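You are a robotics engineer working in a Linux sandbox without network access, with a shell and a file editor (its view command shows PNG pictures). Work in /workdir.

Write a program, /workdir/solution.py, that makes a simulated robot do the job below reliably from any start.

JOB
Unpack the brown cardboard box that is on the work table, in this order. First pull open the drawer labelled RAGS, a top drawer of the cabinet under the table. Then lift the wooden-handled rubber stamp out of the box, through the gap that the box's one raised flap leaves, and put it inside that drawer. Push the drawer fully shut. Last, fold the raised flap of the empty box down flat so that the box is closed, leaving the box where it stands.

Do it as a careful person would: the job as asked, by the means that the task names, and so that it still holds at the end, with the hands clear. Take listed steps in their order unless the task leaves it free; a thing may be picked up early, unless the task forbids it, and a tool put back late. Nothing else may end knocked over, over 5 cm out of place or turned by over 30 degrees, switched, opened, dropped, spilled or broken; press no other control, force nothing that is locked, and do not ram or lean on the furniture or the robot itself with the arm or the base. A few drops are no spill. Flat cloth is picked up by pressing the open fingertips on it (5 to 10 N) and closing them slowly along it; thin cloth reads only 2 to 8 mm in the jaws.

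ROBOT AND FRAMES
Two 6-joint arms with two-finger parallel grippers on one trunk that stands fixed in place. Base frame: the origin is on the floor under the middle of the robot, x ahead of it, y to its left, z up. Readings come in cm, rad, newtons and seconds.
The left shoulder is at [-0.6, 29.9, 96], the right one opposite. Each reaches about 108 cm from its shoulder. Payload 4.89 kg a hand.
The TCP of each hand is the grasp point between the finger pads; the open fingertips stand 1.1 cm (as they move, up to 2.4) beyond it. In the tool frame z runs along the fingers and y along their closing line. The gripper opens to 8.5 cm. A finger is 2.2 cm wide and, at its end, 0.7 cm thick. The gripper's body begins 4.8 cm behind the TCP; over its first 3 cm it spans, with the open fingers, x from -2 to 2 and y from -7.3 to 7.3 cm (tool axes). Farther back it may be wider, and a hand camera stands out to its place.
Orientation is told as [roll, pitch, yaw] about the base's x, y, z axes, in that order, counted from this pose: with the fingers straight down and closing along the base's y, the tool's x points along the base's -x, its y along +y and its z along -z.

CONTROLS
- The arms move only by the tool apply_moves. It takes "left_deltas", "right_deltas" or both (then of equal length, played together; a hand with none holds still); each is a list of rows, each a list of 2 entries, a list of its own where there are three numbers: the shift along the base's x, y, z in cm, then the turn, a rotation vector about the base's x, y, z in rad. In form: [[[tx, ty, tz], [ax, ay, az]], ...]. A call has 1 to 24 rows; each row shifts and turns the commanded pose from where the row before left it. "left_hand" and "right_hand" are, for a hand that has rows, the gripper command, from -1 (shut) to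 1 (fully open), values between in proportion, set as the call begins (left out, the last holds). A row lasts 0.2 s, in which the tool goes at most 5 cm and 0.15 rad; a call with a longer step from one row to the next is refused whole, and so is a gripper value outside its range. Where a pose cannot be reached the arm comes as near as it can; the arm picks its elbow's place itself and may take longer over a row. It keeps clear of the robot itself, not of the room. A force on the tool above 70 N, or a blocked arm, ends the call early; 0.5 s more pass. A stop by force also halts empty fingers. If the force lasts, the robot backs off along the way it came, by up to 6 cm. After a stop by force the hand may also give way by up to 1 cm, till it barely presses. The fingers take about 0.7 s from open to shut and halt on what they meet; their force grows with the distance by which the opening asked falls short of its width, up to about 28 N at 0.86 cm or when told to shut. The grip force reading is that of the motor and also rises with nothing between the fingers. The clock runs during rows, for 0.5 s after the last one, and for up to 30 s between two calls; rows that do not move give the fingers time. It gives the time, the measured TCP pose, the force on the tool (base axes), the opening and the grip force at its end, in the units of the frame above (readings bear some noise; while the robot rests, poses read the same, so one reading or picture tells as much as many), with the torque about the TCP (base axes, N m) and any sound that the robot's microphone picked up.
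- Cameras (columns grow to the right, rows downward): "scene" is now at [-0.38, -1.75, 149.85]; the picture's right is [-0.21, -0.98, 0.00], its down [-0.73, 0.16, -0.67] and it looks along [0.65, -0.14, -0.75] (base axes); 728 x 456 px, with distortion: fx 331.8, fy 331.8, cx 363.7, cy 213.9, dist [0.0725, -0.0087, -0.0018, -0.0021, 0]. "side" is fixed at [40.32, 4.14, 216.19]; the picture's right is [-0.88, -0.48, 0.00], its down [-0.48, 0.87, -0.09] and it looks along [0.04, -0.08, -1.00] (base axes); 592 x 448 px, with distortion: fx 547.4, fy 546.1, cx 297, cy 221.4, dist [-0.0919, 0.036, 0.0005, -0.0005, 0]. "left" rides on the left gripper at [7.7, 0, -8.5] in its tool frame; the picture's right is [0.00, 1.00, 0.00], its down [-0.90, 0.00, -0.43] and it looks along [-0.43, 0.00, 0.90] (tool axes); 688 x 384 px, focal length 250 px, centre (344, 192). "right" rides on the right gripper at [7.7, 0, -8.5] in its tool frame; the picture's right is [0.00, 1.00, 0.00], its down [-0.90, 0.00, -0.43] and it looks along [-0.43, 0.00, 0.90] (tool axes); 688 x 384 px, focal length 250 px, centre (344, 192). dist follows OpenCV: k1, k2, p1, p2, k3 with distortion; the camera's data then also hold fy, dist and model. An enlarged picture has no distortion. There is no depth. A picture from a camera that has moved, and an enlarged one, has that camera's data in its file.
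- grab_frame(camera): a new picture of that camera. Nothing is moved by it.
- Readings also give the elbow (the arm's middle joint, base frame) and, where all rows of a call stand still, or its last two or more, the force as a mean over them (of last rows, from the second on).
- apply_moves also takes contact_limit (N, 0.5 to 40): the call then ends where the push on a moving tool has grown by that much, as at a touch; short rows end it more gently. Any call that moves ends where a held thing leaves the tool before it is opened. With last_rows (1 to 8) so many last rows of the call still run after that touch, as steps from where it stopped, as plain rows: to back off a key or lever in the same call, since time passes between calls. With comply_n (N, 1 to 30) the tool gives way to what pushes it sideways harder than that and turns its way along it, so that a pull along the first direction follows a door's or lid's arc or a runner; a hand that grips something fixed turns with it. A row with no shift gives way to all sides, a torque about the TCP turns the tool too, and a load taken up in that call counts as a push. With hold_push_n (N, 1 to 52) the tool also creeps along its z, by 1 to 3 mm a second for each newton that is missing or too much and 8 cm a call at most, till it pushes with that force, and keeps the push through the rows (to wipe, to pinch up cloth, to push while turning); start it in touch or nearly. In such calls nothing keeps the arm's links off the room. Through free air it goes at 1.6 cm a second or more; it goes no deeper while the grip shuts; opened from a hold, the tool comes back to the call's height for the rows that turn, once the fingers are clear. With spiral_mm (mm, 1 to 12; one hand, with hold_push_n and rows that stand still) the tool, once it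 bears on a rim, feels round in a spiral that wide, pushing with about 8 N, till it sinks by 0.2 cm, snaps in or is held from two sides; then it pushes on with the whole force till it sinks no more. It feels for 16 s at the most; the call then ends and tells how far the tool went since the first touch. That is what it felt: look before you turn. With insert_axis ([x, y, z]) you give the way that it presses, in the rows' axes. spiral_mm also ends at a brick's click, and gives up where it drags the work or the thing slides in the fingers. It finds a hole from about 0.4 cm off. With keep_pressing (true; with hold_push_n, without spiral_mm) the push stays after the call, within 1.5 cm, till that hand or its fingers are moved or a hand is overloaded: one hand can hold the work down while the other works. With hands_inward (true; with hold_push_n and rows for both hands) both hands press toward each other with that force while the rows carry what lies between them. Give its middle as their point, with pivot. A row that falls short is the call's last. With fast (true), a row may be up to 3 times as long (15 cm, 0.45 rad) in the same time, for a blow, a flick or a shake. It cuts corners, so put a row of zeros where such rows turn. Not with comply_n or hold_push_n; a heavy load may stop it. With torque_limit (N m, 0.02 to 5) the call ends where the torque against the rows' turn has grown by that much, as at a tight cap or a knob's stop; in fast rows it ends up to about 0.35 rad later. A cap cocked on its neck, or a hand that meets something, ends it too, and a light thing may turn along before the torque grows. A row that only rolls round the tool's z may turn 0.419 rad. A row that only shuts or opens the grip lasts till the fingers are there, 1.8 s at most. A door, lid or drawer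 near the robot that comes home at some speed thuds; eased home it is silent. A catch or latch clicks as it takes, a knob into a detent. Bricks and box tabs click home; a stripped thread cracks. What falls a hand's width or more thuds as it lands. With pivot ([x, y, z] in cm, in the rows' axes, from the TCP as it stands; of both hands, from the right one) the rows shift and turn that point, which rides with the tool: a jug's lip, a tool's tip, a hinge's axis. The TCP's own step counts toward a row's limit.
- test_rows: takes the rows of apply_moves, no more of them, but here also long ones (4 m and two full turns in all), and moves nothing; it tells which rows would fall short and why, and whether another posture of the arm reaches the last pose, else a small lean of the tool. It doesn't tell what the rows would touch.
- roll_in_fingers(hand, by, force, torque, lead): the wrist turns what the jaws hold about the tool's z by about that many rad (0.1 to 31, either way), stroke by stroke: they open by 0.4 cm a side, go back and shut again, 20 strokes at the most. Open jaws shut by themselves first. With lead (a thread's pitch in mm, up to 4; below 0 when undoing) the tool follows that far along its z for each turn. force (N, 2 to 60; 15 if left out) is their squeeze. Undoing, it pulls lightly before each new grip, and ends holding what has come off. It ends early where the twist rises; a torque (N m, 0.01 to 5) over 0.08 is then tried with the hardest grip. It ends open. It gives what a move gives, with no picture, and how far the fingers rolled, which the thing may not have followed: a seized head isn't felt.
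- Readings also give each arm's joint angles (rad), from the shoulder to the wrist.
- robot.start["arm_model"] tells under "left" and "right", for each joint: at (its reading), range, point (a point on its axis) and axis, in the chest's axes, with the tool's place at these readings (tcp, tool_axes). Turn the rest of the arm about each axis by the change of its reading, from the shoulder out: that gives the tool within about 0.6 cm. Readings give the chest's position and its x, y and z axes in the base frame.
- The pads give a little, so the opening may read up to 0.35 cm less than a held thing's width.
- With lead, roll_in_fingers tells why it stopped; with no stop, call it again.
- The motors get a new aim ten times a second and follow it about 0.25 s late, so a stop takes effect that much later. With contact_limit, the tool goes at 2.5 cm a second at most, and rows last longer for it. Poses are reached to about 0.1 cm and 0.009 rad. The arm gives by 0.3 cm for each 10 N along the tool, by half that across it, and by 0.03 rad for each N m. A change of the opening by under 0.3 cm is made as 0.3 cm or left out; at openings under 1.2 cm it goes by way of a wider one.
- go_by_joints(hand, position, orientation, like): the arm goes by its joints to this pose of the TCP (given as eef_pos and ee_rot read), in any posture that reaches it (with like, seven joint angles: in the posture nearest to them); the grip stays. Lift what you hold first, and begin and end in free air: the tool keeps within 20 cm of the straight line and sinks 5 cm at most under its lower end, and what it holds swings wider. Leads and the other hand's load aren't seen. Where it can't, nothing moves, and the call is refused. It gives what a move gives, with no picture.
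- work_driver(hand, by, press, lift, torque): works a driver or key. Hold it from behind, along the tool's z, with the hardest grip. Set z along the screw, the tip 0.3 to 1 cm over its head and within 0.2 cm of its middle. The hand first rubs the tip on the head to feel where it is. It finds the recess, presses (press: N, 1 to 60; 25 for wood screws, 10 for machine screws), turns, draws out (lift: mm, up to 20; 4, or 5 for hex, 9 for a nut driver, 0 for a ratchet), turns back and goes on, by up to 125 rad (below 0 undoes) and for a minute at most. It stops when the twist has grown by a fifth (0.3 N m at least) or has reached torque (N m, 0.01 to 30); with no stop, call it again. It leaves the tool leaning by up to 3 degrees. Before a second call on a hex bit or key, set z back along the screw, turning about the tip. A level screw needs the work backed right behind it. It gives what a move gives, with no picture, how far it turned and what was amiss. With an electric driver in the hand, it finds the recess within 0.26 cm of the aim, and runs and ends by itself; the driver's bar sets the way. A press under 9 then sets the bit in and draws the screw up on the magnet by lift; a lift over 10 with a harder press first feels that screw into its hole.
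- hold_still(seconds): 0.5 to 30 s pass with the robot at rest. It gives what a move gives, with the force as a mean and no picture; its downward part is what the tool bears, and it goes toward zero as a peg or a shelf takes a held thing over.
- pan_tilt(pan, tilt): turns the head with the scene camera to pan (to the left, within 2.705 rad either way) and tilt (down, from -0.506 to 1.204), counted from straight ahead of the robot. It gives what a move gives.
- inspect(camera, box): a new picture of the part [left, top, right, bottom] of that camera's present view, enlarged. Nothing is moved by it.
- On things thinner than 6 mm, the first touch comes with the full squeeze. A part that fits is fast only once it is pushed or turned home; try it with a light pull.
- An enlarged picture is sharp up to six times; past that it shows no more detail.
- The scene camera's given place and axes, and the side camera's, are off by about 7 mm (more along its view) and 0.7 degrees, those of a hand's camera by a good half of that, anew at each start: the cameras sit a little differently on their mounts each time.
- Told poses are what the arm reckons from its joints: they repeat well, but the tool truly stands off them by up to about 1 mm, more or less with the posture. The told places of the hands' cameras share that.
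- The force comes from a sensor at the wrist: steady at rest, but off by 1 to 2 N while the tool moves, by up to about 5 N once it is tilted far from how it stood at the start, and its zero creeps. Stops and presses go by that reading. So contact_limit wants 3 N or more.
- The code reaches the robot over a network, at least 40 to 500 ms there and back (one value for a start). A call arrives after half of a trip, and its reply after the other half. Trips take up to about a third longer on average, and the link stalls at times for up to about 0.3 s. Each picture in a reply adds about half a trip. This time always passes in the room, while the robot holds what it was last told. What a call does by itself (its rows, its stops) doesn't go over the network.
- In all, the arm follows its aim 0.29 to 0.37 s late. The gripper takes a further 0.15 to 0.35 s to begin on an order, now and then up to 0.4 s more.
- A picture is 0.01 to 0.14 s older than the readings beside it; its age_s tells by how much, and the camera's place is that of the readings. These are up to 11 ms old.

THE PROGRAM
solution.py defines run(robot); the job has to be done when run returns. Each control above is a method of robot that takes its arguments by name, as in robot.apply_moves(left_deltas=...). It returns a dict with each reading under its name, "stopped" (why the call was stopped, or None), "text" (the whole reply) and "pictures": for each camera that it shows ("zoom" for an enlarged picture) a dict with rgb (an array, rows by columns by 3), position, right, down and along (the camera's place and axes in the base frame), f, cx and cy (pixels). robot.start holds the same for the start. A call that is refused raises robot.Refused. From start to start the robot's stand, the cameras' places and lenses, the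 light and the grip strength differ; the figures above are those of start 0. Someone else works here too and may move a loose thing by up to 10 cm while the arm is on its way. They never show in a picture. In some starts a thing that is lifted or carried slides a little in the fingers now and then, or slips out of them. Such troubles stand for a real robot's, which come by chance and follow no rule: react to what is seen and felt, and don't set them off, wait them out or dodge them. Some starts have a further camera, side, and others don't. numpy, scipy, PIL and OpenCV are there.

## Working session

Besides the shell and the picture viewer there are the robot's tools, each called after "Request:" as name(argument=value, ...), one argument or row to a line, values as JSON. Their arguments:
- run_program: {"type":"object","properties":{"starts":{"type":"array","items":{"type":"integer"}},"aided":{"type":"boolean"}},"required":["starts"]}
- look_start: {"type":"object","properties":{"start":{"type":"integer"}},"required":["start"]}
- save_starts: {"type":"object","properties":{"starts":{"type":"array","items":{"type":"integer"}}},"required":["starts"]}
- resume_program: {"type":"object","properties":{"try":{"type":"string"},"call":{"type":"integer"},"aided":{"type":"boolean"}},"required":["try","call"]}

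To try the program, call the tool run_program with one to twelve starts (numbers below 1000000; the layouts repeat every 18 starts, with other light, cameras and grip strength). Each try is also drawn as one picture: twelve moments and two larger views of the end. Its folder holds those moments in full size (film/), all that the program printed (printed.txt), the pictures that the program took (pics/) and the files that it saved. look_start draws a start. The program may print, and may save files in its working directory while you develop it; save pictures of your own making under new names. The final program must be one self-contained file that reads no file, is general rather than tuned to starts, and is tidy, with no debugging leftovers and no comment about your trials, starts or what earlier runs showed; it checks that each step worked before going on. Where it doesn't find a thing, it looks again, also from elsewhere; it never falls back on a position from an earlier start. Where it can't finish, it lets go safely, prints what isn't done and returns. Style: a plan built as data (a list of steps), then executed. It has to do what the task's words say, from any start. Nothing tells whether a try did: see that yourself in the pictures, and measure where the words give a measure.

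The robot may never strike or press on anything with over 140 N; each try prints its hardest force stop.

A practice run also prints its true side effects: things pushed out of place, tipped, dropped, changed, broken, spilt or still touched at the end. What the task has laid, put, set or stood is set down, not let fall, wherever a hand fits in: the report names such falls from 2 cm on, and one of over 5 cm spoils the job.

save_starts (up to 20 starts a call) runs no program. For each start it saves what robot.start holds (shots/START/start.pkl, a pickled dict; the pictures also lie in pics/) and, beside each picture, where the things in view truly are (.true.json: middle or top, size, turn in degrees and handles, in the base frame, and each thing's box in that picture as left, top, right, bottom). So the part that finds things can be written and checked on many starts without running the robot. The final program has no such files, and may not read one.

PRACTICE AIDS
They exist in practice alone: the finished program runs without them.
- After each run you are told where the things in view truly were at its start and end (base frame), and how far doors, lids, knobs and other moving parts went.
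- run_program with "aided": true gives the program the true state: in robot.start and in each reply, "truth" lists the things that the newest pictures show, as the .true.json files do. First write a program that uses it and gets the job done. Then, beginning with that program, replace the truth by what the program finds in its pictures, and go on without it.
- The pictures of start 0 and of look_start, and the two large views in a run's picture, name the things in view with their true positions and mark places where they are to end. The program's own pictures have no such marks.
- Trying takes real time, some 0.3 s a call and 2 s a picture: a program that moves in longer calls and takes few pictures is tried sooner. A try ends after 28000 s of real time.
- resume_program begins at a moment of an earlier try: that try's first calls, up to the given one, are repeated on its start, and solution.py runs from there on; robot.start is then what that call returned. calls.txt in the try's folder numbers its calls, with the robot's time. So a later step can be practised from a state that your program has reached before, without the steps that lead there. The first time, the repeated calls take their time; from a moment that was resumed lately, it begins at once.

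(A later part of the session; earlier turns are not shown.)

```bash
cd /workdir && cat src/a_head.py src/b_drawer.py src/c_box.py
```

```text
"""Unpack the box: open the RAGS drawer, move the stamp into it, shut it, fold the flap down.

Lengths are in cm and angles in rad, in the robot's base frame unless a name says otherwise.
"""
from collections import namedtuple
from functools import partial
from itertools import product

import cv2
import numpy as np
from scipy.ndimage import map_coordinates
from scipy.optimize import minimize
from scipy.spatial.transform import Rotation

LABEL = "RAGS"
UP = np.array([0.0, 0.0, 1.0])
SIDES = {"left": 1, "right": -1}

# The gripper, in its tool frame.
FULL_OPENING = 8.52
TOOL_DOWN = np.diag([-1.0, 1.0, -1.0])
CAMERA_PLACE = np.array([7.7, 0.0, -8.5])
CAMERA_AXES = np.array([[0.0, 1.0, 0.0], [-0.903, 0.0, -0.43], [-0.43, 0.0, 0.903]])
TIP_NEAR_EDGE = np.array([1.1, 0.0, 0.9])
TIP_FAR_EDGE = np.array([-0.8, 0.0, 0.9])


class Trouble(Exception):
    """A step did not work."""


# ---------------------------------------------------------------- geometry

def unit(v):
    v = np.asarray(v, float)
    return v / np.linalg.norm(v, axis=-1, keepdims=True)


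def turn(axis, angle):
    return Rotation.from_rotvec(np.asarray(axis, float) * angle).as_matrix()


def heading(yaw):
    return np.array([np.cos(yaw), np.sin(yaw), 0.0])


def lean_to(yaw, angle):
    """The direction that is that angle off straight down, towards the heading yaw."""
    return np.sin(angle) * heading(yaw) - np.cos(angle) * UP


def swing(z):
    """The shortest turn from straight down to z."""
    axis = np.cross(-UP, z)
    return turn(axis / (np.linalg.norm(axis) + 1e-12), np.arctan2(np.linalg.norm(axis), -z[2]))


def tool_axes(z, twist):
    """The tool's axes as columns: fingers along z, twisted from having the camera towards the robot."""
    return swing(z) @ turn(UP, twist) @ TOOL_DOWN


def twist_of(axes):
    level = swing(axes[:, 2]).T @ axes @ TOOL_DOWN
    return np.arctan2(level[1, 0], level[0, 0])


def line(a, b, count):
    return np.linspace(np.asarray(a, float), np.asarray(b, float), count)


def grid(*ranges):
    return np.stack(np.meshgrid(*ranges, indexing="ij"), -1).reshape(-1, len(ranges))


def span(half, step):
    count = int(round(half / step))
    return np.arange(-count, count + 1) * step


def climb(score, start, steps, rounds=2):
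    """The parameters near start with the highest score, and that score."""
    best, steps = np.asarray(start, float), np.asarray(steps, float)
    size = len(best)
    for scale in 0.5 ** np.arange(rounds):
        simplex = np.vstack([np.zeros(size), np.eye(size) * scale])
        found = minimize(lambda d: -score(best + d * steps), simplex[0], method="Nelder-Mead",
                         options={"initial_simplex": simplex, "xatol": 0.03, "fatol": np.inf,
                                  "maxfev": 120 * size, "adaptive": True})
        best = best + found.x * steps
    return best, -found.fun


# ---------------------------------------------------------------- pictures

def blur(image, sigma):
    return cv2.GaussianBlur(np.asarray(image, np.float32), (0, 0), sigma)


def disc(size):
    return cv2.getStructuringElement(cv2.MORPH_ELLIPSE, (int(size) | 1, int(size) | 1))


def blobs(mask):
    """The mask's connected parts as arrays of (column, row), the largest first."""
    count, labels, stats, _ = cv2.connectedComponentsWithStats(mask.astype(np.uint8))
    order = 1 + np.argsort(-stats[1:count, cv2.CC_STAT_AREA])
    return [np.argwhere(labels == k)[:, ::-1] for k in order[:40]]


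def white_of(picture):
    """The colour that this camera gives to the room's bright grey surfaces."""
    pixels = picture["rgb"][::3, ::3].reshape(-1, 3).astype(float)
    level = pixels.sum(1)
    return np.median(pixels[level >= np.percentile(level, 65)], axis=0)


def mount_error(pictures):
    """Where a hand's camera sits off its told place (its own axes), as far as its open fingertips tell."""
    first = pictures[0]
    red = blur(np.max([p["rgb"][..., 0] for p in pictures], axis=0), 0.8)
    near, far = (CAMERA_AXES @ (edge - CAMERA_PLACE) for edge in (TIP_NEAR_EDGE, TIP_FAR_EDGE))
    top, left = int(first["cy"] + 0.03 * first["f"]), int(first["cx"] - 0.52 * first["f"])
    zone = red[top:int(top + 0.44 * first["f"]), left:int(left + 1.04 * first["f"])]
    dark = zone < np.percentile(zone, [10, 60]).mean()
    tips = blobs(cv2.morphologyEx(dark.astype(np.uint8), cv2.MORPH_OPEN, np.ones((5, 5), np.uint8)))[:2]
    if len(tips) < 2:
        return np.zeros(3)
    one, other = sorted(tips, key=lambda tip: tip[:, 0].mean())
    inner = np.array([one[:, 0].max() + 0.5, other[:, 0].min() - 0.5]) + left
    row = (one[:, 1].min() + other[:, 1].min()) / 2 - 0.5 + top
    depth = first["f"] * FULL_OPENING / max(inner[1] - inner[0], 1.0)
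    error = np.array([(first["cx"] - inner.mean()) * depth / first["f"],
                      near[1] - (row - first["cy"]) * (depth + near[2] - far[2]) / first["f"],
                      far[2] - depth])
    return error if np.linalg.norm(error) < 2.2 else np.zeros(3)


class View:
    """An undistorted, colour-balanced picture together with its camera."""

    def __init__(self, picture, white, error=None):
        self.axes = np.array([picture["right"], picture["down"], picture["along"]], float)
        self.place = np.asarray(picture["position"], float)
        self.f = float(picture["f"])
        self.centre = np.array([picture["cx"], picture["cy"]], float)
        rgb = np.ascontiguousarray(picture["rgb"])
        if picture.get("dist") is not None:
            told = np.array([[self.f, 0, self.centre[0]], [0, picture.get("fy", self.f), self.centre[1]], [0, 0, 1]])
            ideal = np.array([[self.f, 0, self.centre[0]], [0, self.f, self.centre[1]], [0, 0, 1]])
            rgb = cv2.undistort(rgb, told, np.asarray(picture["dist"], float), None, ideal)
        self.rgb = (rgb / white).astype(np.float32)
        self.grey = self.rgb.mean(2)
        self.limits = np.array(self.grey.shape[::-1]) - 3.0
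        self.edge_maps = {}
        if error is not None:
            self.place = self.place + error @ self.axes
            tip = CAMERA_AXES @ (TIP_NEAR_EDGE + [0, 0, 1.3] - CAMERA_PLACE) - error
            self.limits[1] = min(self.limits[1], self.centre[1] + self.f * tip[1] / tip[2] - 2)

    def project(self, points):
        local = (np.asarray(points) - self.place) @ self.axes.T
        return self.centre + self.f * local[..., :2] / np.maximum(local[..., 2:], 0.5)

    def rays(self, pixels):
        flat = (np.asarray(pixels, float) - self.centre) / self.f
        return unit(np.concatenate([flat, np.ones_like(flat[..., :1])], -1) @ self.axes)

    def at_height(self, pixels, z):
        rays = self.rays(pixels)
        return self.place + rays * (z - self.place[2]) / rays[..., 2:]

    def pixels_per_cm(self, point):
        return self.f / np.linalg.norm(point - self.place)

    def sample(self, image, points):
        pixels = self.project(points)
        return map_coordinates(image, [pixels[..., 1], pixels[..., 0]], order=1)

    def darkness(self, width):
        """1 on dark things up to width pixels across, else 0."""
        grey = blur(self.grey, width / 12)
        around = cv2.morphologyEx(grey, cv2.MORPH_CLOSE, np.ones((int(width) | 1,) * 2, np.uint8))
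        return np.clip((0.76 - grey / np.maximum(around, 0.2)) / 0.15, 0, 1)

    def cardboard(self):
        """1 on brown, -1 on other colours, 0 where it is too dark to tell."""
        red, green, blue = cv2.split(blur(self.rgb, 0.7))
        brown = np.clip(((red - blue) / (red + blue + 0.02) - 0.13) / 0.04, -1, 1)
        brown[green - blue < 0.25 * (red - blue)] = -1
        return brown * np.where(brown > 0, 1, np.clip((self.grey - 0.3) / 0.15, 0, 1))

    def edges(self, sigma):
        """Each pixel's edge as a complex number: strength up to 1, twice the normal's angle."""
        if sigma not in self.edge_maps:
            level = np.log(blur(self.rgb, 0.8) + 0.06)
            slope = cv2.Sobel(level, cv2.CV_32F, 1, 0) / 8 + 1j * cv2.Sobel(level, cv2.CV_32F, 0, 1) / 8
            edge = (slope ** 2).mean(2) / ((np.abs(slope) ** 2).mean(2) + 0.03 ** 2)
            self.edge_maps[sigma] = blur(edge.real, sigma) + 1j * blur(edge.imag, sigma)
        return self.edge_maps[sigma]

    def edge_match(self, points, tangents, sigma):
        """For each point, how clearly the picture has an edge there that runs along its tangent."""
        step = self.project(points + 0.05 * tangents) - self.project(points)
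        normal = step[..., 1] - 1j * step[..., 0]
        normal /= np.abs(normal) + 1e-9
        return (self.sample(self.edges(sigma), points) * np.conj(normal) ** 2).real

    def cover(self, evidence, solids):
        """The sum of evidence (a map at half size) under these convex solids."""
        mask = np.zeros(evidence.shape, np.uint8)
        for corners in solids:
            outline = np.clip((self.project(corners) - 0.5) / 2, -2000, 2000)
            cv2.fillConvexPoly(mask, cv2.convexHull(np.round(outline * 16).astype(np.int32)), 255, cv2.LINE_AA, 4)
        return float(np.vdot(mask.astype(np.float32), evidence)) / 255


def crossing(views, pixels):
    """The point nearest to the rays through one pixel of each view."""
    across = [np.eye(3) - np.outer(ray, ray) for ray in map(View.rays, views, pixels)]
    return np.linalg.solve(sum(across), sum(a @ view.place for a, view in zip(across, views)))


# ---------------------------------------------------------------- the drawer

class Handle(namedtuple("Handle", "x y z yaw half")):
    """A level U-shaped handle: the middle of its bar, the way into the cabinet, half its length."""

    @property
    def middle(self):
        return np.array(self[:3])

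    @property
    def inward(self):
        return heading(self.yaw)

    @property
    def along(self):
        return heading(self.yaw + np.pi / 2)

    def pulled(self, distance):
        return Handle(*(self.middle - distance * self.inward), self.yaw, self.half)

    def points(self):
        end = self.along * self.half
        legs = [line(s * end + self.inward, s * end + 3 * self.inward, 6) for s in (-1, 1)]
        return self.middle + np.vstack([line(-0.9 * end, 0.9 * end, 12)] + legs)


def handle_candidates(view):
    """The two ends of the bar of each wide, dark, U-shaped thing in the head's picture."""
    solid = cv2.morphologyEx((view.darkness(15) > 0.5).astype(np.uint8), cv2.MORPH_OPEN, np.ones((3, 3), np.uint8))
    found = []
    for blob in blobs(solid):
        width, height = np.ptp(blob, axis=0) + 1
        if not (35 < width < 170 and 6 < height < 0.5 * width and len(blob) < 0.65 * width * height):
            continue
        middle = blob[np.abs(blob[:, 0] - blob[:, 0].mean()) < 0.25 * width]
        bar = np.polyfit(middle[:, 0], middle[:, 1], 1)
        if np.std(middle[:, 1] - np.polyval(bar, middle[:, 0])) > 3:
            continue
        columns = blob[np.abs(blob[:, 1] - np.polyval(bar, blob[:, 0])) < 3, 0]
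        ends = np.array([columns.min() + 1.5, columns.max() - 1.5])
        found.append(np.column_stack([ends, np.polyval(bar, ends)]))
    return found


def handle_at(view, ends, z):
    left, right = view.at_height(ends, z)
    across = left - right
    return Handle(*(left + right) / 2, np.arctan2(-across[0], across[1]), np.linalg.norm(across) / 2)


def label_window(ends, view):
    """The part of the view that holds the handle and the drawer's front above it."""
    corners = ends.mean(0) + np.ptp(ends[:, 0]) * np.array([[-0.8, -0.7], [0.8, 0.3]])
    return np.clip(corners, 0, view.limits).astype(int).ravel().tolist()


def word_shape(ink):
    rows, columns = np.nonzero(ink > 0.5)
    word = ink[rows.min():rows.max() + 1, columns.min():columns.max() + 1].astype(np.float32)
    shape = blur(cv2.resize(word, (72, 20), interpolation=cv2.INTER_AREA), 1.3)
    return unit((shape - shape.mean()).ravel() + 1e-9)


def label_match(zoom, handle, word):
    """How well the writing over the handle matches the word (1 at best)."""
    canvas = np.zeros((90, 70 * len(word)), np.uint8)
    cv2.putText(canvas, word, (10, 70), cv2.FONT_HERSHEY_SIMPLEX, 2.2, 255, 9, cv2.LINE_AA)
    wanted = word_shape(canvas / 255)
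    across, up = np.meshgrid(np.linspace(0.85, -0.85, 340), np.linspace(1.0, 0.2, 160))
    front = handle.middle + handle.half * (across[..., None] * handle.along + up[..., None] * UP + 0.4 * handle.inward)
    grey = zoom.sample(zoom.grey, front)
    ink = np.clip((0.85 - grey / max(np.median(grey), 0.05)) / 0.4, 0, 1)
    best = 0.0
    for blob in blobs(cv2.dilate((ink > 0.5).astype(np.uint8), np.ones((1, 15), np.uint8)))[:4]:
        (left, top), (right, bottom) = blob.min(0), blob.max(0)
        if 0.5 * len(word) < (right - left) / (bottom - top + 1) < 1.7 * len(word) and bottom - top > 8:
            best = max(best, float(wanted @ word_shape(ink[top:bottom + 1, left:right + 1])))
    return best


def range_handle(head, ends, views):
    """Slide the handle along the head's line of sight till the other views show it too."""
    ridges = [blur(view.darkness(17), 2.5) for view in views]
    options = [handle_at(head, ends, z) for z in np.arange(head.place[2] - 120, head.place[2] - 30, 0.5)]
    options = [option for option in options if 4 < option.half < 20]
    points = np.array([option.points() for option in options])
    shifts = grid(span(1.5, 0.75), span(1.5, 0.75), [0.0])
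    scores = np.prod([view.sample(ridge, points[:, None] + shifts[:, None]).mean(2)
                      for view, ridge in zip(views, ridges)], axis=0)
    best, shift = np.unravel_index(scores.argmax(), scores.shape)
    return Handle(*(options[best].middle + shifts[shift]), *options[best][3:])


def fit_handle(guess, views, reach=3.5):
    """The handle near the guess that the views agree on, and the share of it that they all show."""
    scales = [view.pixels_per_cm(guess.middle) for view in views]
    masks = [view.darkness(3.2 * scale) for view, scale in zip(views, scales)]
    ridges = [blur(mask, 0.5 * scale) for mask, scale in zip(masks, scales)]

    def score(points):
        return sum(view.sample(ridge, points).mean(-1) for view, ridge in zip(views, ridges))

    shifts = grid(*[span(reach, 0.5)] * 3)
    shift = shifts[score(guess.points() + shifts[:, None]).argmax()]
    best, _ = climb(lambda p: score(Handle(*p).points()), [*(guess.middle + shift), *guess[3:]],
                    [0.3, 0.3, 0.3, 0.03, 0.3])
    handle = Handle(*best)
    return handle, min(view.sample(mask, handle.points()).mean() for view, mask in zip(views, masks))


def freest(view, spots):
    """Of these spots on a drawer's floor, the one with the least about it, the middle ones first."""
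    rgb = blur(view.rgb, 1.0)
    colour = np.ptp(rgb, axis=2) / (rgb.mean(2) + 0.1)
    clutter = np.clip((colour - 0.25) / 0.15, 0, 1) + 0.3 * np.abs(view.edges(1.5))
    patch = grid(span(7, 0.5), span(7, 0.5), [0.0])
    weights = np.exp(-(patch ** 2).sum(1) / 18)
    cost = view.sample(clutter, spots[:, None] + patch) @ weights / weights.sum()
    return spots[np.argmin(cost + 0.0003 * ((spots - spots.mean(0)) ** 2).sum(1))]


# ---------------------------------------------------------------- the box

class Box(namedtuple("Box", "x y z yaw half depth bottom fold")):
    """A slotted carton, placed by the middle of the near flap's hinge.

    yaw is the way from that hinge to the back, half is half the hinge's length, bottom is the
    level it stands on, and fold is the flap's angle: 0 when it stands upright, a quarter turn
    when it lies flat on the box. All four flaps are half as long as the box is deep.
    """

    @property
    def hinge(self):
        return np.array(self[:3])

    @property
    def axes(self):
        return turn(UP, self.yaw)

    @property
    def height(self):
        return self.z - self.bottom

    @property
    def flap(self):
        return self.depth / 2

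    @property
    def gap_half(self):
        return self.half - self.flap

    @property
    def gap_middle(self):
        return self.place([self.flap / 2, 0, 0])

    def place(self, local):
        return self.hinge + np.asarray(local, float) @ self.axes.T

    def local(self, points):
        return (points - self.hinge) @ self.axes

    def on_flap(self, radius, fold, off=0.0):
        """In the box's axes: a point that far from the hinge and off the flap's outer face."""
        return np.array([radius * np.sin(fold) - off * np.cos(fold), 0, radius * np.cos(fold) + off * np.sin(fold)])

    def solids(self):
        side, end = np.array([0, self.half, 0]), self.on_flap(self.flap, self.fold)
        body = grid([0, self.depth], [-self.half, self.half], [-self.height, 0])
        return [self.place(body), self.place([side, -side, end + side, end - side])]

    def top_edges(self):
        """The edges that show from above, as pairs of ends in the box's axes."""
        end = self.on_flap(self.flap, self.fold)
        edges = [([self.flap, -self.half, 0.2], [self.flap, self.half, 0.2]),
                 ([self.flap, -self.gap_half, 0.2], [self.flap, self.gap_half, 0.2]),
                 ([self.depth, -self.half, 0], [self.depth, self.half, 0]),
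                 (end - [0, self.half, 0], end + [0, self.half, 0])]
        for s in (-1, 1):
            edges += [([0.5, s * self.gap_half, -0.3], [self.flap, s * self.gap_half, -0.3]),
                      ([0, s * self.half, 0], [self.depth, s * self.half, 0]),
                      ([0, s * self.half, 0], end + [0, s * self.half, 0])]
        return np.array(edges, float)


def box_score(views, weights):
    maps = [cv2.resize(view.cardboard(), None, fx=0.5, fy=0.5, interpolation=cv2.INTER_AREA) for view in views]

    def score(box):
        solids = box.solids()
        return sum(weight * view.cover(evidence, solids) for view, evidence, weight in zip(views, maps, weights))
    return score


def plausible(box):
    return 7 < box.flap < box.half - 2 < 40 and 4 < box.height < 30 and abs(box.yaw) < 0.8 and -1.2 < box.fold < 1.7


def find_box(views, yaw):
    """The carton whose outline covers the brown in all views, or None."""
    parts = [blobs(cv2.morphologyEx((view.cardboard() > 0).astype(np.uint8), cv2.MORPH_OPEN, disc(7)))[:2]
             for view in views]
    best_miss, middle, size = 8.0, None, None
    for choice in product(*parts):
        if min(map(len, choice)) < 1500:
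            continue
        pixels = [part.mean(0) for part in choice]
        point = crossing(views, pixels)
        miss = max(np.linalg.norm(view.project(point) - pixel) / view.pixels_per_cm(point)
                   for view, pixel in zip(views, pixels))
        if miss < best_miss:
            best_miss, middle = miss, point
            size = np.ptp(choice[0][:, 0]) / views[0].pixels_per_cm(point)
    if middle is None:
        return None
    score = box_score(views, [0.3] + [1.0] * (len(views) - 1))
    fits = [climb(lambda p: score(Box(*p)) if plausible(Box(*p)) else -1e9,
                  [*(middle - 0.15 * size * heading(yaw)), yaw, 0.45 * size, depth * size, middle[2] - 0.3 * size, 0.0],
                  [2, 2, 2, 0.08, 2, 3, 2, 0.15], rounds=3) for depth in (0.5, 0.7)]
    box = Box(*max(fits, key=lambda fit: fit[1])[0])
    return box if plausible(box) else None


def follow_box(box, views):
    """The same carton where the views now show it, with its flap as it now stands."""
    score = box_score(views, [1.0] * len(views))

    def moved(p):
        return box._replace(x=p[0], y=p[1], yaw=p[2], fold=p[3])

    fits = [climb(lambda p: score(moved(p)), [box.x, box.y, box.yaw, box.fold + more], [2, 2, 0.08, 0.15])
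            for more in (0.0, -0.35)]
    return moved(max(fits, key=lambda fit: fit[1])[0])


def top_match(box, views, sigma):
    """How well the carton's upper edges lie on those in views from above."""
    ends = box.place(box.top_edges())
    points = np.linspace(ends[:, 0], ends[:, 1], 24)[1:-1]
    tangents = np.broadcast_to(unit(ends[:, 1] - ends[:, 0]), points.shape)
    return np.mean([view.edge_match(points, tangents, sigma).mean() for view in views])


def refine_box(box, views, free):
    """Adjust the free measures till the carton's upper edges match the views. Also gives that match."""
    steps = np.array([{"yaw": 0.04, "fold": 0.08}.get(name, 1.0) for name in free])

    def match(trial, sigma):
        return top_match(trial, views, sigma) if plausible(trial) else -1.0

    def climbed(start, sigma):
        def trial(values):
            return start._replace(**dict(zip(free, values)))
        return trial(climb(lambda p: match(trial(p), sigma), [getattr(start, n) for n in free], steps * sigma / 10)[0])

    box = climbed(box, 8)
    for sigma in (4, 1.5):
        for wider in (-1, 1) if "half" in free else (0,):
            box = max((box._replace(y=box.y + aside, half=box.half + wider * aside) for aside in span(5, 0.08)),
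                      key=lambda trial: match(trial, sigma))
        box = climbed(box, sigma)
    return box, match(box, 1.5)
```

```bash
cd /workdir && cat src/d_stamp.py src/e_grasp.py src/f_robot.py
```

```text
# ---------------------------------------------------------------- the stamp

# An office stamp, in its own axes: from the middle of its rubber face, z along its handle.
BLOCK = np.array([6.1, 3.2, 1.75])
KNOB_HEIGHT, KNOB_RADIUS = 6.15, 1.58
NECK = np.array([[1.9, 0.8], [3.2, 0.72], [5.4, 1.47]])

# The ways it can rest: its turn, and how high its knob then is.
RESTS = {"upright": (np.eye(3), KNOB_HEIGHT),
         "on its side": (turn([1, 0, 0], np.pi / 2), KNOB_RADIUS),
         "on its end": (turn([0, 1, 0], np.radians(107)), KNOB_RADIUS)}


class Stamp(namedtuple("Stamp", "x y z yaw rest")):
    """The stamp, placed by the middle of its knob."""

    @property
    def knob(self):
        return np.array(self[:3])

    @property
    def axes(self):
        return turn(UP, self.yaw) @ RESTS[self.rest][0]

    @property
    def ground(self):
        return self.z - RESTS[self.rest][1]

    @property
    def block_tops(self):
        """Places on the upper face of the block, when the stamp is lying."""
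        if self.rest == "on its end":
            return self.place([[-BLOCK[0] / 2, 0, BLOCK[2] / 2]])
        return self.place([[aside, BLOCK[1] / 2, BLOCK[2] / 2] for aside in (0, -2, 2)])

    def place(self, local):
        return self.knob + (np.asarray(local, float) - [0, 0, KNOB_HEIGHT]) @ self.axes.T

    def outline(self, eye):
        """The points and tangents of the edges that show from the eye."""
        axis, sight = self.axes[:, 2], unit(self.knob - eye)
        spokes, tangents = (part[0] for part in ring(sight[None], 32))
        free = spokes @ axis > -0.45
        knob = (self.knob + KNOB_RADIUS * spokes[free], tangents[free])

        pairs, across = [], unit(np.cross(axis, sight))
        for s, k in product((-1, 1), range(len(NECK) - 1)):
            pairs.append([self.place([0, 0, z]) + s * r * across for z, r in NECK[k:k + 2]])
        middle = self.place([0, 0, BLOCK[2] / 2])
        local_eye = (eye - middle) @ self.axes
        for k, s, t in product(range(3), (-1, 1), (-1, 1)):
            signs = np.roll([0, s, t], k)
            if (signs * local_eye > BLOCK / 2).any():
                pairs.append([middle + self.axes @ ((signs + e * np.eye(3)[k]) * BLOCK / 2) for e in (-0.9, 0.9)])
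        counts = [int(np.linalg.norm(b - a) / 0.5) + 1 for a, b in pairs]
        points = np.vstack([line(a, b, n) for (a, b), n in zip(pairs, counts)])
        along = np.repeat([unit(b - a) for a, b in pairs], counts, axis=0)
        shown = np.linalg.norm(np.cross(unit(points - eye), self.knob - eye), axis=1) > KNOB_RADIUS + 0.05
        return np.vstack([knob[0], points[shown]]), np.vstack([knob[1], along[shown]])


def ring(sights, count):
    """For each line of sight, the spokes and tangents of a unit circle that faces it."""
    first = unit(np.cross(sights, [0.6, 0.8, 0.001]))[:, None]
    second = np.cross(sights[:, None], first)
    angles = np.linspace(0, 2 * np.pi, count, endpoint=False)[:, None]
    return np.cos(angles) * first + np.sin(angles) * second, np.cos(angles) * second - np.sin(angles) * first


def in_sight(view, points, box):
    """Which points the view shows: within its frame, and through the gap if they are in the box."""
    pixels = view.project(points)
    shown = ((pixels > 2) & (pixels < view.limits)).all(-1)
    if box is not None:
        eye, local = box.local(view.place), box.local(points)
        rim = local + (eye - local) * (local[..., 2:] / (local[..., 2:] - eye[2]))
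        inside = (local[..., 2] < 0) & (np.abs(local[..., :2] - [box.flap, 0]) < [box.flap, box.half]).all(-1)
        through = (np.abs(rim[..., :2] - [box.flap / 2, 0]) < [box.flap / 2 - 0.3, box.gap_half - 0.3]).all(-1)
        shown &= through | ~inside
    return shown


def edge_score(views, outlines, box, sigma):
    """The mean match of the points that show, marked down where few of them do."""
    total = count = 0.0
    for view, (points, tangents) in zip(views, outlines):
        shown = in_sight(view, points, box)
        total = total + (view.edge_match(points, tangents, sigma) * shown).sum(-1)
        count = count + shown.sum(-1)
    return total / (count + 0.4 * outlines[0][0].shape[-2])


def find_stamp(views, spots, box, slack=0.4, rests=tuple(RESTS)):
    """The likeliest stamp on the ground at these spots (known within slack), and its score."""
    def score(stamp, sigma):
        return edge_score(views, [stamp.outline(view.place) for view in views], box, sigma)

    guesses = []
    for height in {RESTS[rest][1] for rest in rests}:
        knobs = (spots[:, None] + np.outer(height + span(slack, 0.4), UP)).reshape(-1, 3)
        rings = [ring(unit(knobs - view.place), 20) for view in views]
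        roundness = edge_score(views, [(knobs[:, None] + KNOB_RADIUS * r, t) for r, t in rings], box, 2)
        for _ in range(5):
            knob = knobs[roundness.argmax()]
            roundness[np.linalg.norm((knobs - knob)[:, :2], axis=1) < 1.0] = -1
            guesses += [max((Stamp(*knob, yaw, rest) for yaw in np.arange(0, 2 * np.pi, np.pi / 18)),
                            key=lambda stamp: score(stamp, 2))
                        for rest in rests if RESTS[rest][1] == height]
    fits = []
    for guess in sorted(guesses, key=lambda stamp: -score(stamp, 2))[:3]:
        best, fit = climb(lambda p: score(Stamp(*p, guess.rest), 1) - max(abs(p[2] - guess.z) - 0.5, 0),
                          guess[:4], [0.2, 0.2, 0.3, 0.06])
        fits.append((Stamp(*best, guess.rest), fit))
    return max(fits, key=lambda fit: fit[1])


# ---------------------------------------------------------------- where the hand fits

# Half the hand's width along its closing line: a row for each opening, a column for each
# distance behind the grasp point. Farther back stand its body and its camera.
OPENINGS = [0.0, 3.2, 4.7, FULL_OPENING]
DEPTHS = [1.0, 3.0, 4.0, 5.0, 6.0, 7.0, 8.5]
HALF_WIDTHS = np.array([[1.6, 3.5, 4.3, 5.1, 5.9, 6.0, 6.0],
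                        [3.1, 4.9, 5.3, 5.6, 6.1, 6.5, 6.5],
                        [3.8, 5.5, 5.7, 6.0, 6.2, 6.5, 6.6],
                        [5.8, 7.0, 7.3, 7.3, 7.3, 7.3, 7.3]])
BODY_CORNERS = [(9.3, 1.4), (3.0, 3.0), (-3.0, 3.0), (-5.5, 1.8)]
SHOULDER = np.array([-0.6, 29.9, 96.0])
WRIST_BEHIND, WRIST_RADIUS, WRIST_REACH = 24.2, 4.2, 88.5

# Twists of the hand: closing towards the robot, and closing along the gap's diagonal.
SQUARE, DIAGONAL = np.pi / 2, np.radians(124)
STAND_OFF = 3.5

Grip = namedtuple("Grip", "place axes opening width room")


def tip_reach(opening):
    """How far the fingertips stand beyond the grasp point."""
    return np.interp(opening, OPENINGS, [2.4, 2.35, 2.15, 1.1])


def hand_points(places, turns, opening):
    """For each pose of the tool, points along the hand's outer edges."""
    widths = [np.interp(opening, OPENINGS, column) for column in HALF_WIDTHS.T]
    depths = np.arange(-tip_reach(opening), DEPTHS[-1], 0.45)
    outer = np.interp(depths, [depths[0], *DEPTHS], [opening / 2 + 0.7, *widths])
    parts = [np.column_stack([np.full_like(depths, x), outer, -depths]) for x in (-1.2, 1.2)]
    parts += [line([x, 1.5 + opening / 4, -3.5], [x, 2.5, -8.3], 10) for x in (-1.85, 1.85)]
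    parts += [line([x, y, -8.3], [x, y, -19], 16) for x, y in BODY_CORNERS]
    half = np.vstack(parts)
    return places[:, None] + np.vstack([half, half * [1, -1, 1]]) @ np.swapaxes(turns, 1, 2)


def room_in_box(box, side, places, turns, opening):
    """For each pose of the tool in or on the box, the least room that the box and the arm's reach leave."""
    x, y, z = np.moveaxis(box.local(hand_points(places, turns, opening)), -1, 0)
    in_gap = np.minimum(box.flap - x, box.gap_half - np.abs(y))
    off_lid = np.maximum(z - np.where(x > box.flap - 0.3, 0.25, -0.25), -1.2 - z)
    lid = np.where(off_lid > 0, np.maximum(off_lid, in_gap), in_gap)
    flap_top = box.flap * np.cos(box.fold)
    front = np.where(z < 0, x, x * np.cos(box.fold) - z * np.sin(box.fold)) - 0.2
    front = np.maximum(front, z - flap_top - 0.25)
    wrists = places - WRIST_BEHIND * turns[:, :, 2]
    return np.min([lid.min(1), front.min(1), z.min(1) + box.height - 0.5,
                   wrists[:, 2] - WRIST_RADIUS - box.z - flap_top,
                   WRIST_REACH - np.linalg.norm(wrists - SHOULDER * [1, side, 1], axis=1)], axis=0)


def room_in_drawer(shut, drawn, places, turns, opening):
    """For each pose of the tool in the drawer, the least room to the drawer's front and the table's edge."""
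    points = hand_points(places, turns, opening) - shut.middle
    depth, z = points @ shut.inward, points[..., 2]
    return np.minimum(np.maximum(depth + drawn - 6, z - 9), 3.4 - depth).min(1)


def tool_turns(yaw, side, twists):
    """Many ways to lean and twist the hand, and how awkward each is."""
    leans = [(0.0, 0.0), *product(np.radians(np.arange(0, 360, 20)), np.radians([7, 14, 21, 28, 35]))]
    turns = [tool_axes(lean_to(*lean), yaw - side * twist) for lean, twist in product(leans, twists)]
    costs = [2 * lean[1] + 0.6 * abs(twist - DIAGONAL) for lean, twist in product(leans, twists)]
    return np.array(turns), np.array(costs)


def merit(room, costs):
    return 4 * np.minimum(room, 0.3) - costs


def holds(stamp, turns):
    """The ways to hold the stamp, the firmest first: the tool's places, the turns that suit, opening, width."""
    across, closing, fingers = np.moveaxis(turns, 2, 0)
    along = np.abs(closing @ stamp.axes[:, 2])

    def by_knob(back, aside, opening):
        return stamp.knob - back * fingers + aside * across, along < 0.6, opening, 2 * KNOB_RADIUS

    if stamp.rest == "upright":
        return [by_knob(0.2, 0, 4.7), by_knob(0.9, 0, 4.2), *(by_knob(1.5, aside, 3.9) for aside in (0, -0.7, 0.7))]
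    return [by_knob(1.2, 0, 4.0), by_knob(1.7, 0, 4.0),
            *((top - (tip_reach(3) - 0.8) * fingers, along > 0.94, 3.0, BLOCK[2]) for top in stamp.block_tops)]


def best_grip(stamp, yaw, side, room_at):
    """The grip that best joins a firm hold, an easy pose and room for the hand."""
    turns, costs = tool_turns(yaw, side, DIAGONAL + np.radians(np.arange(-72, 41, 8)))
    options = []
    for rank, (places, suits, opening, width) in enumerate(holds(stamp, turns)):
        room = np.min([room_at(places - back * turns[:, :, 2], turns, opening) for back in (0, STAND_OFF)], axis=0)
        room[~suits] = -10
        merits = merit(room, costs + 0.4 * rank)
        best = merits.argmax()
        options.append((merits[best], Grip(places[best], turns[best], opening, width, room[best])))
    return max(options, key=lambda option: option[0])[1]


def best_drag(stamp, box, side):
    """The first and last pose of the shut fingertips that draw a lying stamp to where it can be taken, or None."""
    part = stamp.block_tops[0] if abs(stamp.axes[:, 2] @ box.axes[:, 0]) > 0.7 else stamp.knob
    wanted = (box.gap_middle - part) * [1, 1, 0]
    shifts = [shift for shift in wanted * grid(*[np.linspace(0, 1, 4)] * 2, [0.0]) if np.linalg.norm(shift) > 0.5]
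    options = []
    for twist, top in product((SQUARE, -SQUARE), (*stamp.block_tops, stamp.knob + KNOB_RADIUS * UP)):
        turns, costs = tool_turns(box.yaw, side, [twist])
        costs -= costs.min()

        def pose(tips):
            places = tips - tip_reach(0) * turns[:, :, 2]
            room = room_in_box(box, side, places, turns, 0)
            best = merit(room, costs).argmax()
            return (places[best], turns[best], costs[best]) if room[best] > 0 else None

        # A leaning fingertip touches with its lower edge, so that edge is aimed at the stamp.
        first = pose(top + np.einsum("nik,nk->ni", turns[:, :, :2], [1.0, 0.6] * np.tanh(turns[:, 2, :2] / 0.1)))
        for shift in shifts if first else []:
            last = pose(first[0] + tip_reach(0) * first[1][:, 2] + shift)
            if last:
                options.append((np.linalg.norm(wanted - shift) + first[2] + 0.3 * last[2], (first[:2], last[:2])))
    return min(options, key=lambda option: option[0])[1] if options else None


def gap_shift(stamp, grip, axes, box):
    """How far off the gap's middle the tool has to rise, turned to axes, for the held stamp to pass."""
    corners = stamp.place(grid(*np.outer(BLOCK[:2], [-0.5, 0.5]), [0, BLOCK[2]]))
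    spread = ((corners - grip.place) @ grip.axes @ axes.T @ box.axes)[:, :2]
    room = np.array([box.flap / 2, box.gap_half]) - 0.7
    return box.axes[:, :2] @ np.clip(0, -room - spread.min(0), room - spread.max(0))


# ---------------------------------------------------------------- the robot

class Body:
    """The robot, its newest readings and what is known of its cameras."""

    def __init__(self, robot):
        self.robot = robot
        self.readings = robot.start
        self.whites = {}
        self.errors = {}

    def call(self, control, **arguments):
        self.readings = getattr(self.robot, control)(**arguments)
        return self.readings["stopped"]

    def picture(self, camera):
        return self.robot.grab_frame(camera=camera)["pictures"][camera]

    def first_views(self):
        """Views from the head and both open hands, which also give the cameras' colour casts and mounts."""
        pictures = {camera: self.picture(camera) for camera in ("scene", *SIDES)}
        for camera, picture in pictures.items():
            self.whites[camera] = white_of(picture)
            if camera in SIDES:
                self.errors[camera] = mount_error([self.robot.start["pictures"].get(camera, picture), picture])
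        return [self.view(camera, picture) for camera, picture in pictures.items()]

    def view(self, camera, picture=None):
        return View(picture or self.picture(camera), self.whites[camera], self.errors.get(camera))

    def zoom(self, window):
        return View(self.robot.inspect(camera="scene", box=window)["pictures"]["zoom"], self.whites["scene"])


class Arm:
    def __init__(self, body, hand):
        self.body, self.hand, self.side = body, hand, SIDES[hand]

    @property
    def place(self):
        return np.array(self.body.readings[self.hand + "_eef_pos"], float)

    @property
    def axes(self):
        return Rotation.from_euler("xyz", self.body.readings[self.hand + "_ee_rot"]).as_matrix() @ TOOL_DOWN

    @property
    def opening(self):
        return self.body.readings[self.hand + "_opening"]

    @property
    def holding(self):
        return self.opening > 0.6 and self.body.readings[self.hand + "_gripper_force"] > 5

    def view(self):
        return self.body.view(self.hand)

    def rows(self, places, axes=None, step=2.5, count=None):
        """Rows through these places that turn the tool evenly to axes, never by way of a half twist."""
        corners = np.vstack([self.place, places])
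        along = np.concatenate([[0], np.cumsum(np.linalg.norm(np.diff(corners, axis=0), axis=1) + 1e-6)])
        first, last = self.axes, self.axes if axes is None else axes
        twists = twist_of(first), twist_of(last)
        angle = abs(twists[1] - twists[0]) + np.arccos(np.clip(first[:, 2] @ last[:, 2], -1, 1))
        shares = np.linspace(0, 1, (count or int(max(along[-1] / step, angle / 0.12)) + 1) + 1)
        path = np.column_stack([np.interp(shares * along[-1], along, c) for c in corners.T])
        turns = [tool_axes(unit((1 - s) * first[:, 2] + s * last[:, 2]), np.interp(s, [0, 1], twists)) for s in shares]
        return [[shift.tolist(), Rotation.from_matrix(b @ a.T).as_rotvec().tolist()]
                for shift, a, b in zip(np.diff(path, axis=0), turns, turns[1:])]

    def play(self, rows, opening=None, **options):
        """Run the rows; gives the reason if they were stopped."""
        if opening is not None:
            options[self.hand + "_hand"] = float(np.clip(2 * opening / FULL_OPENING - 1, -1, 1))
        for first in range(0, len(rows), 24):
            stopped = self.body.call("apply_moves", **{self.hand + "_deltas": rows[first:first + 24]}, **options)
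            if stopped:
                return stopped
        return None

    def move(self, places, axes=None, step=2.5, **options):
        """Go through free air; a stop on the way, or falling short, is trouble."""
        stopped = self.play(self.rows(places, axes, step), **options)
        if stopped:
            raise Trouble(stopped)
        if np.linalg.norm(self.place - np.atleast_2d(places)[-1]) > 1.5:
            raise Trouble(f"the {self.hand} arm fell short of its aim")

    def feel(self, places, limit, step=0.25, axes=None):
        """Creep on till something is touched; tells whether it was."""
        return bool(self.play(self.rows(places, axes, step), contact_limit=limit))

    def grip(self, opening, **options):
        self.play([[[0.0] * 3, [0.0] * 3]] * 7, opening, **options)
```

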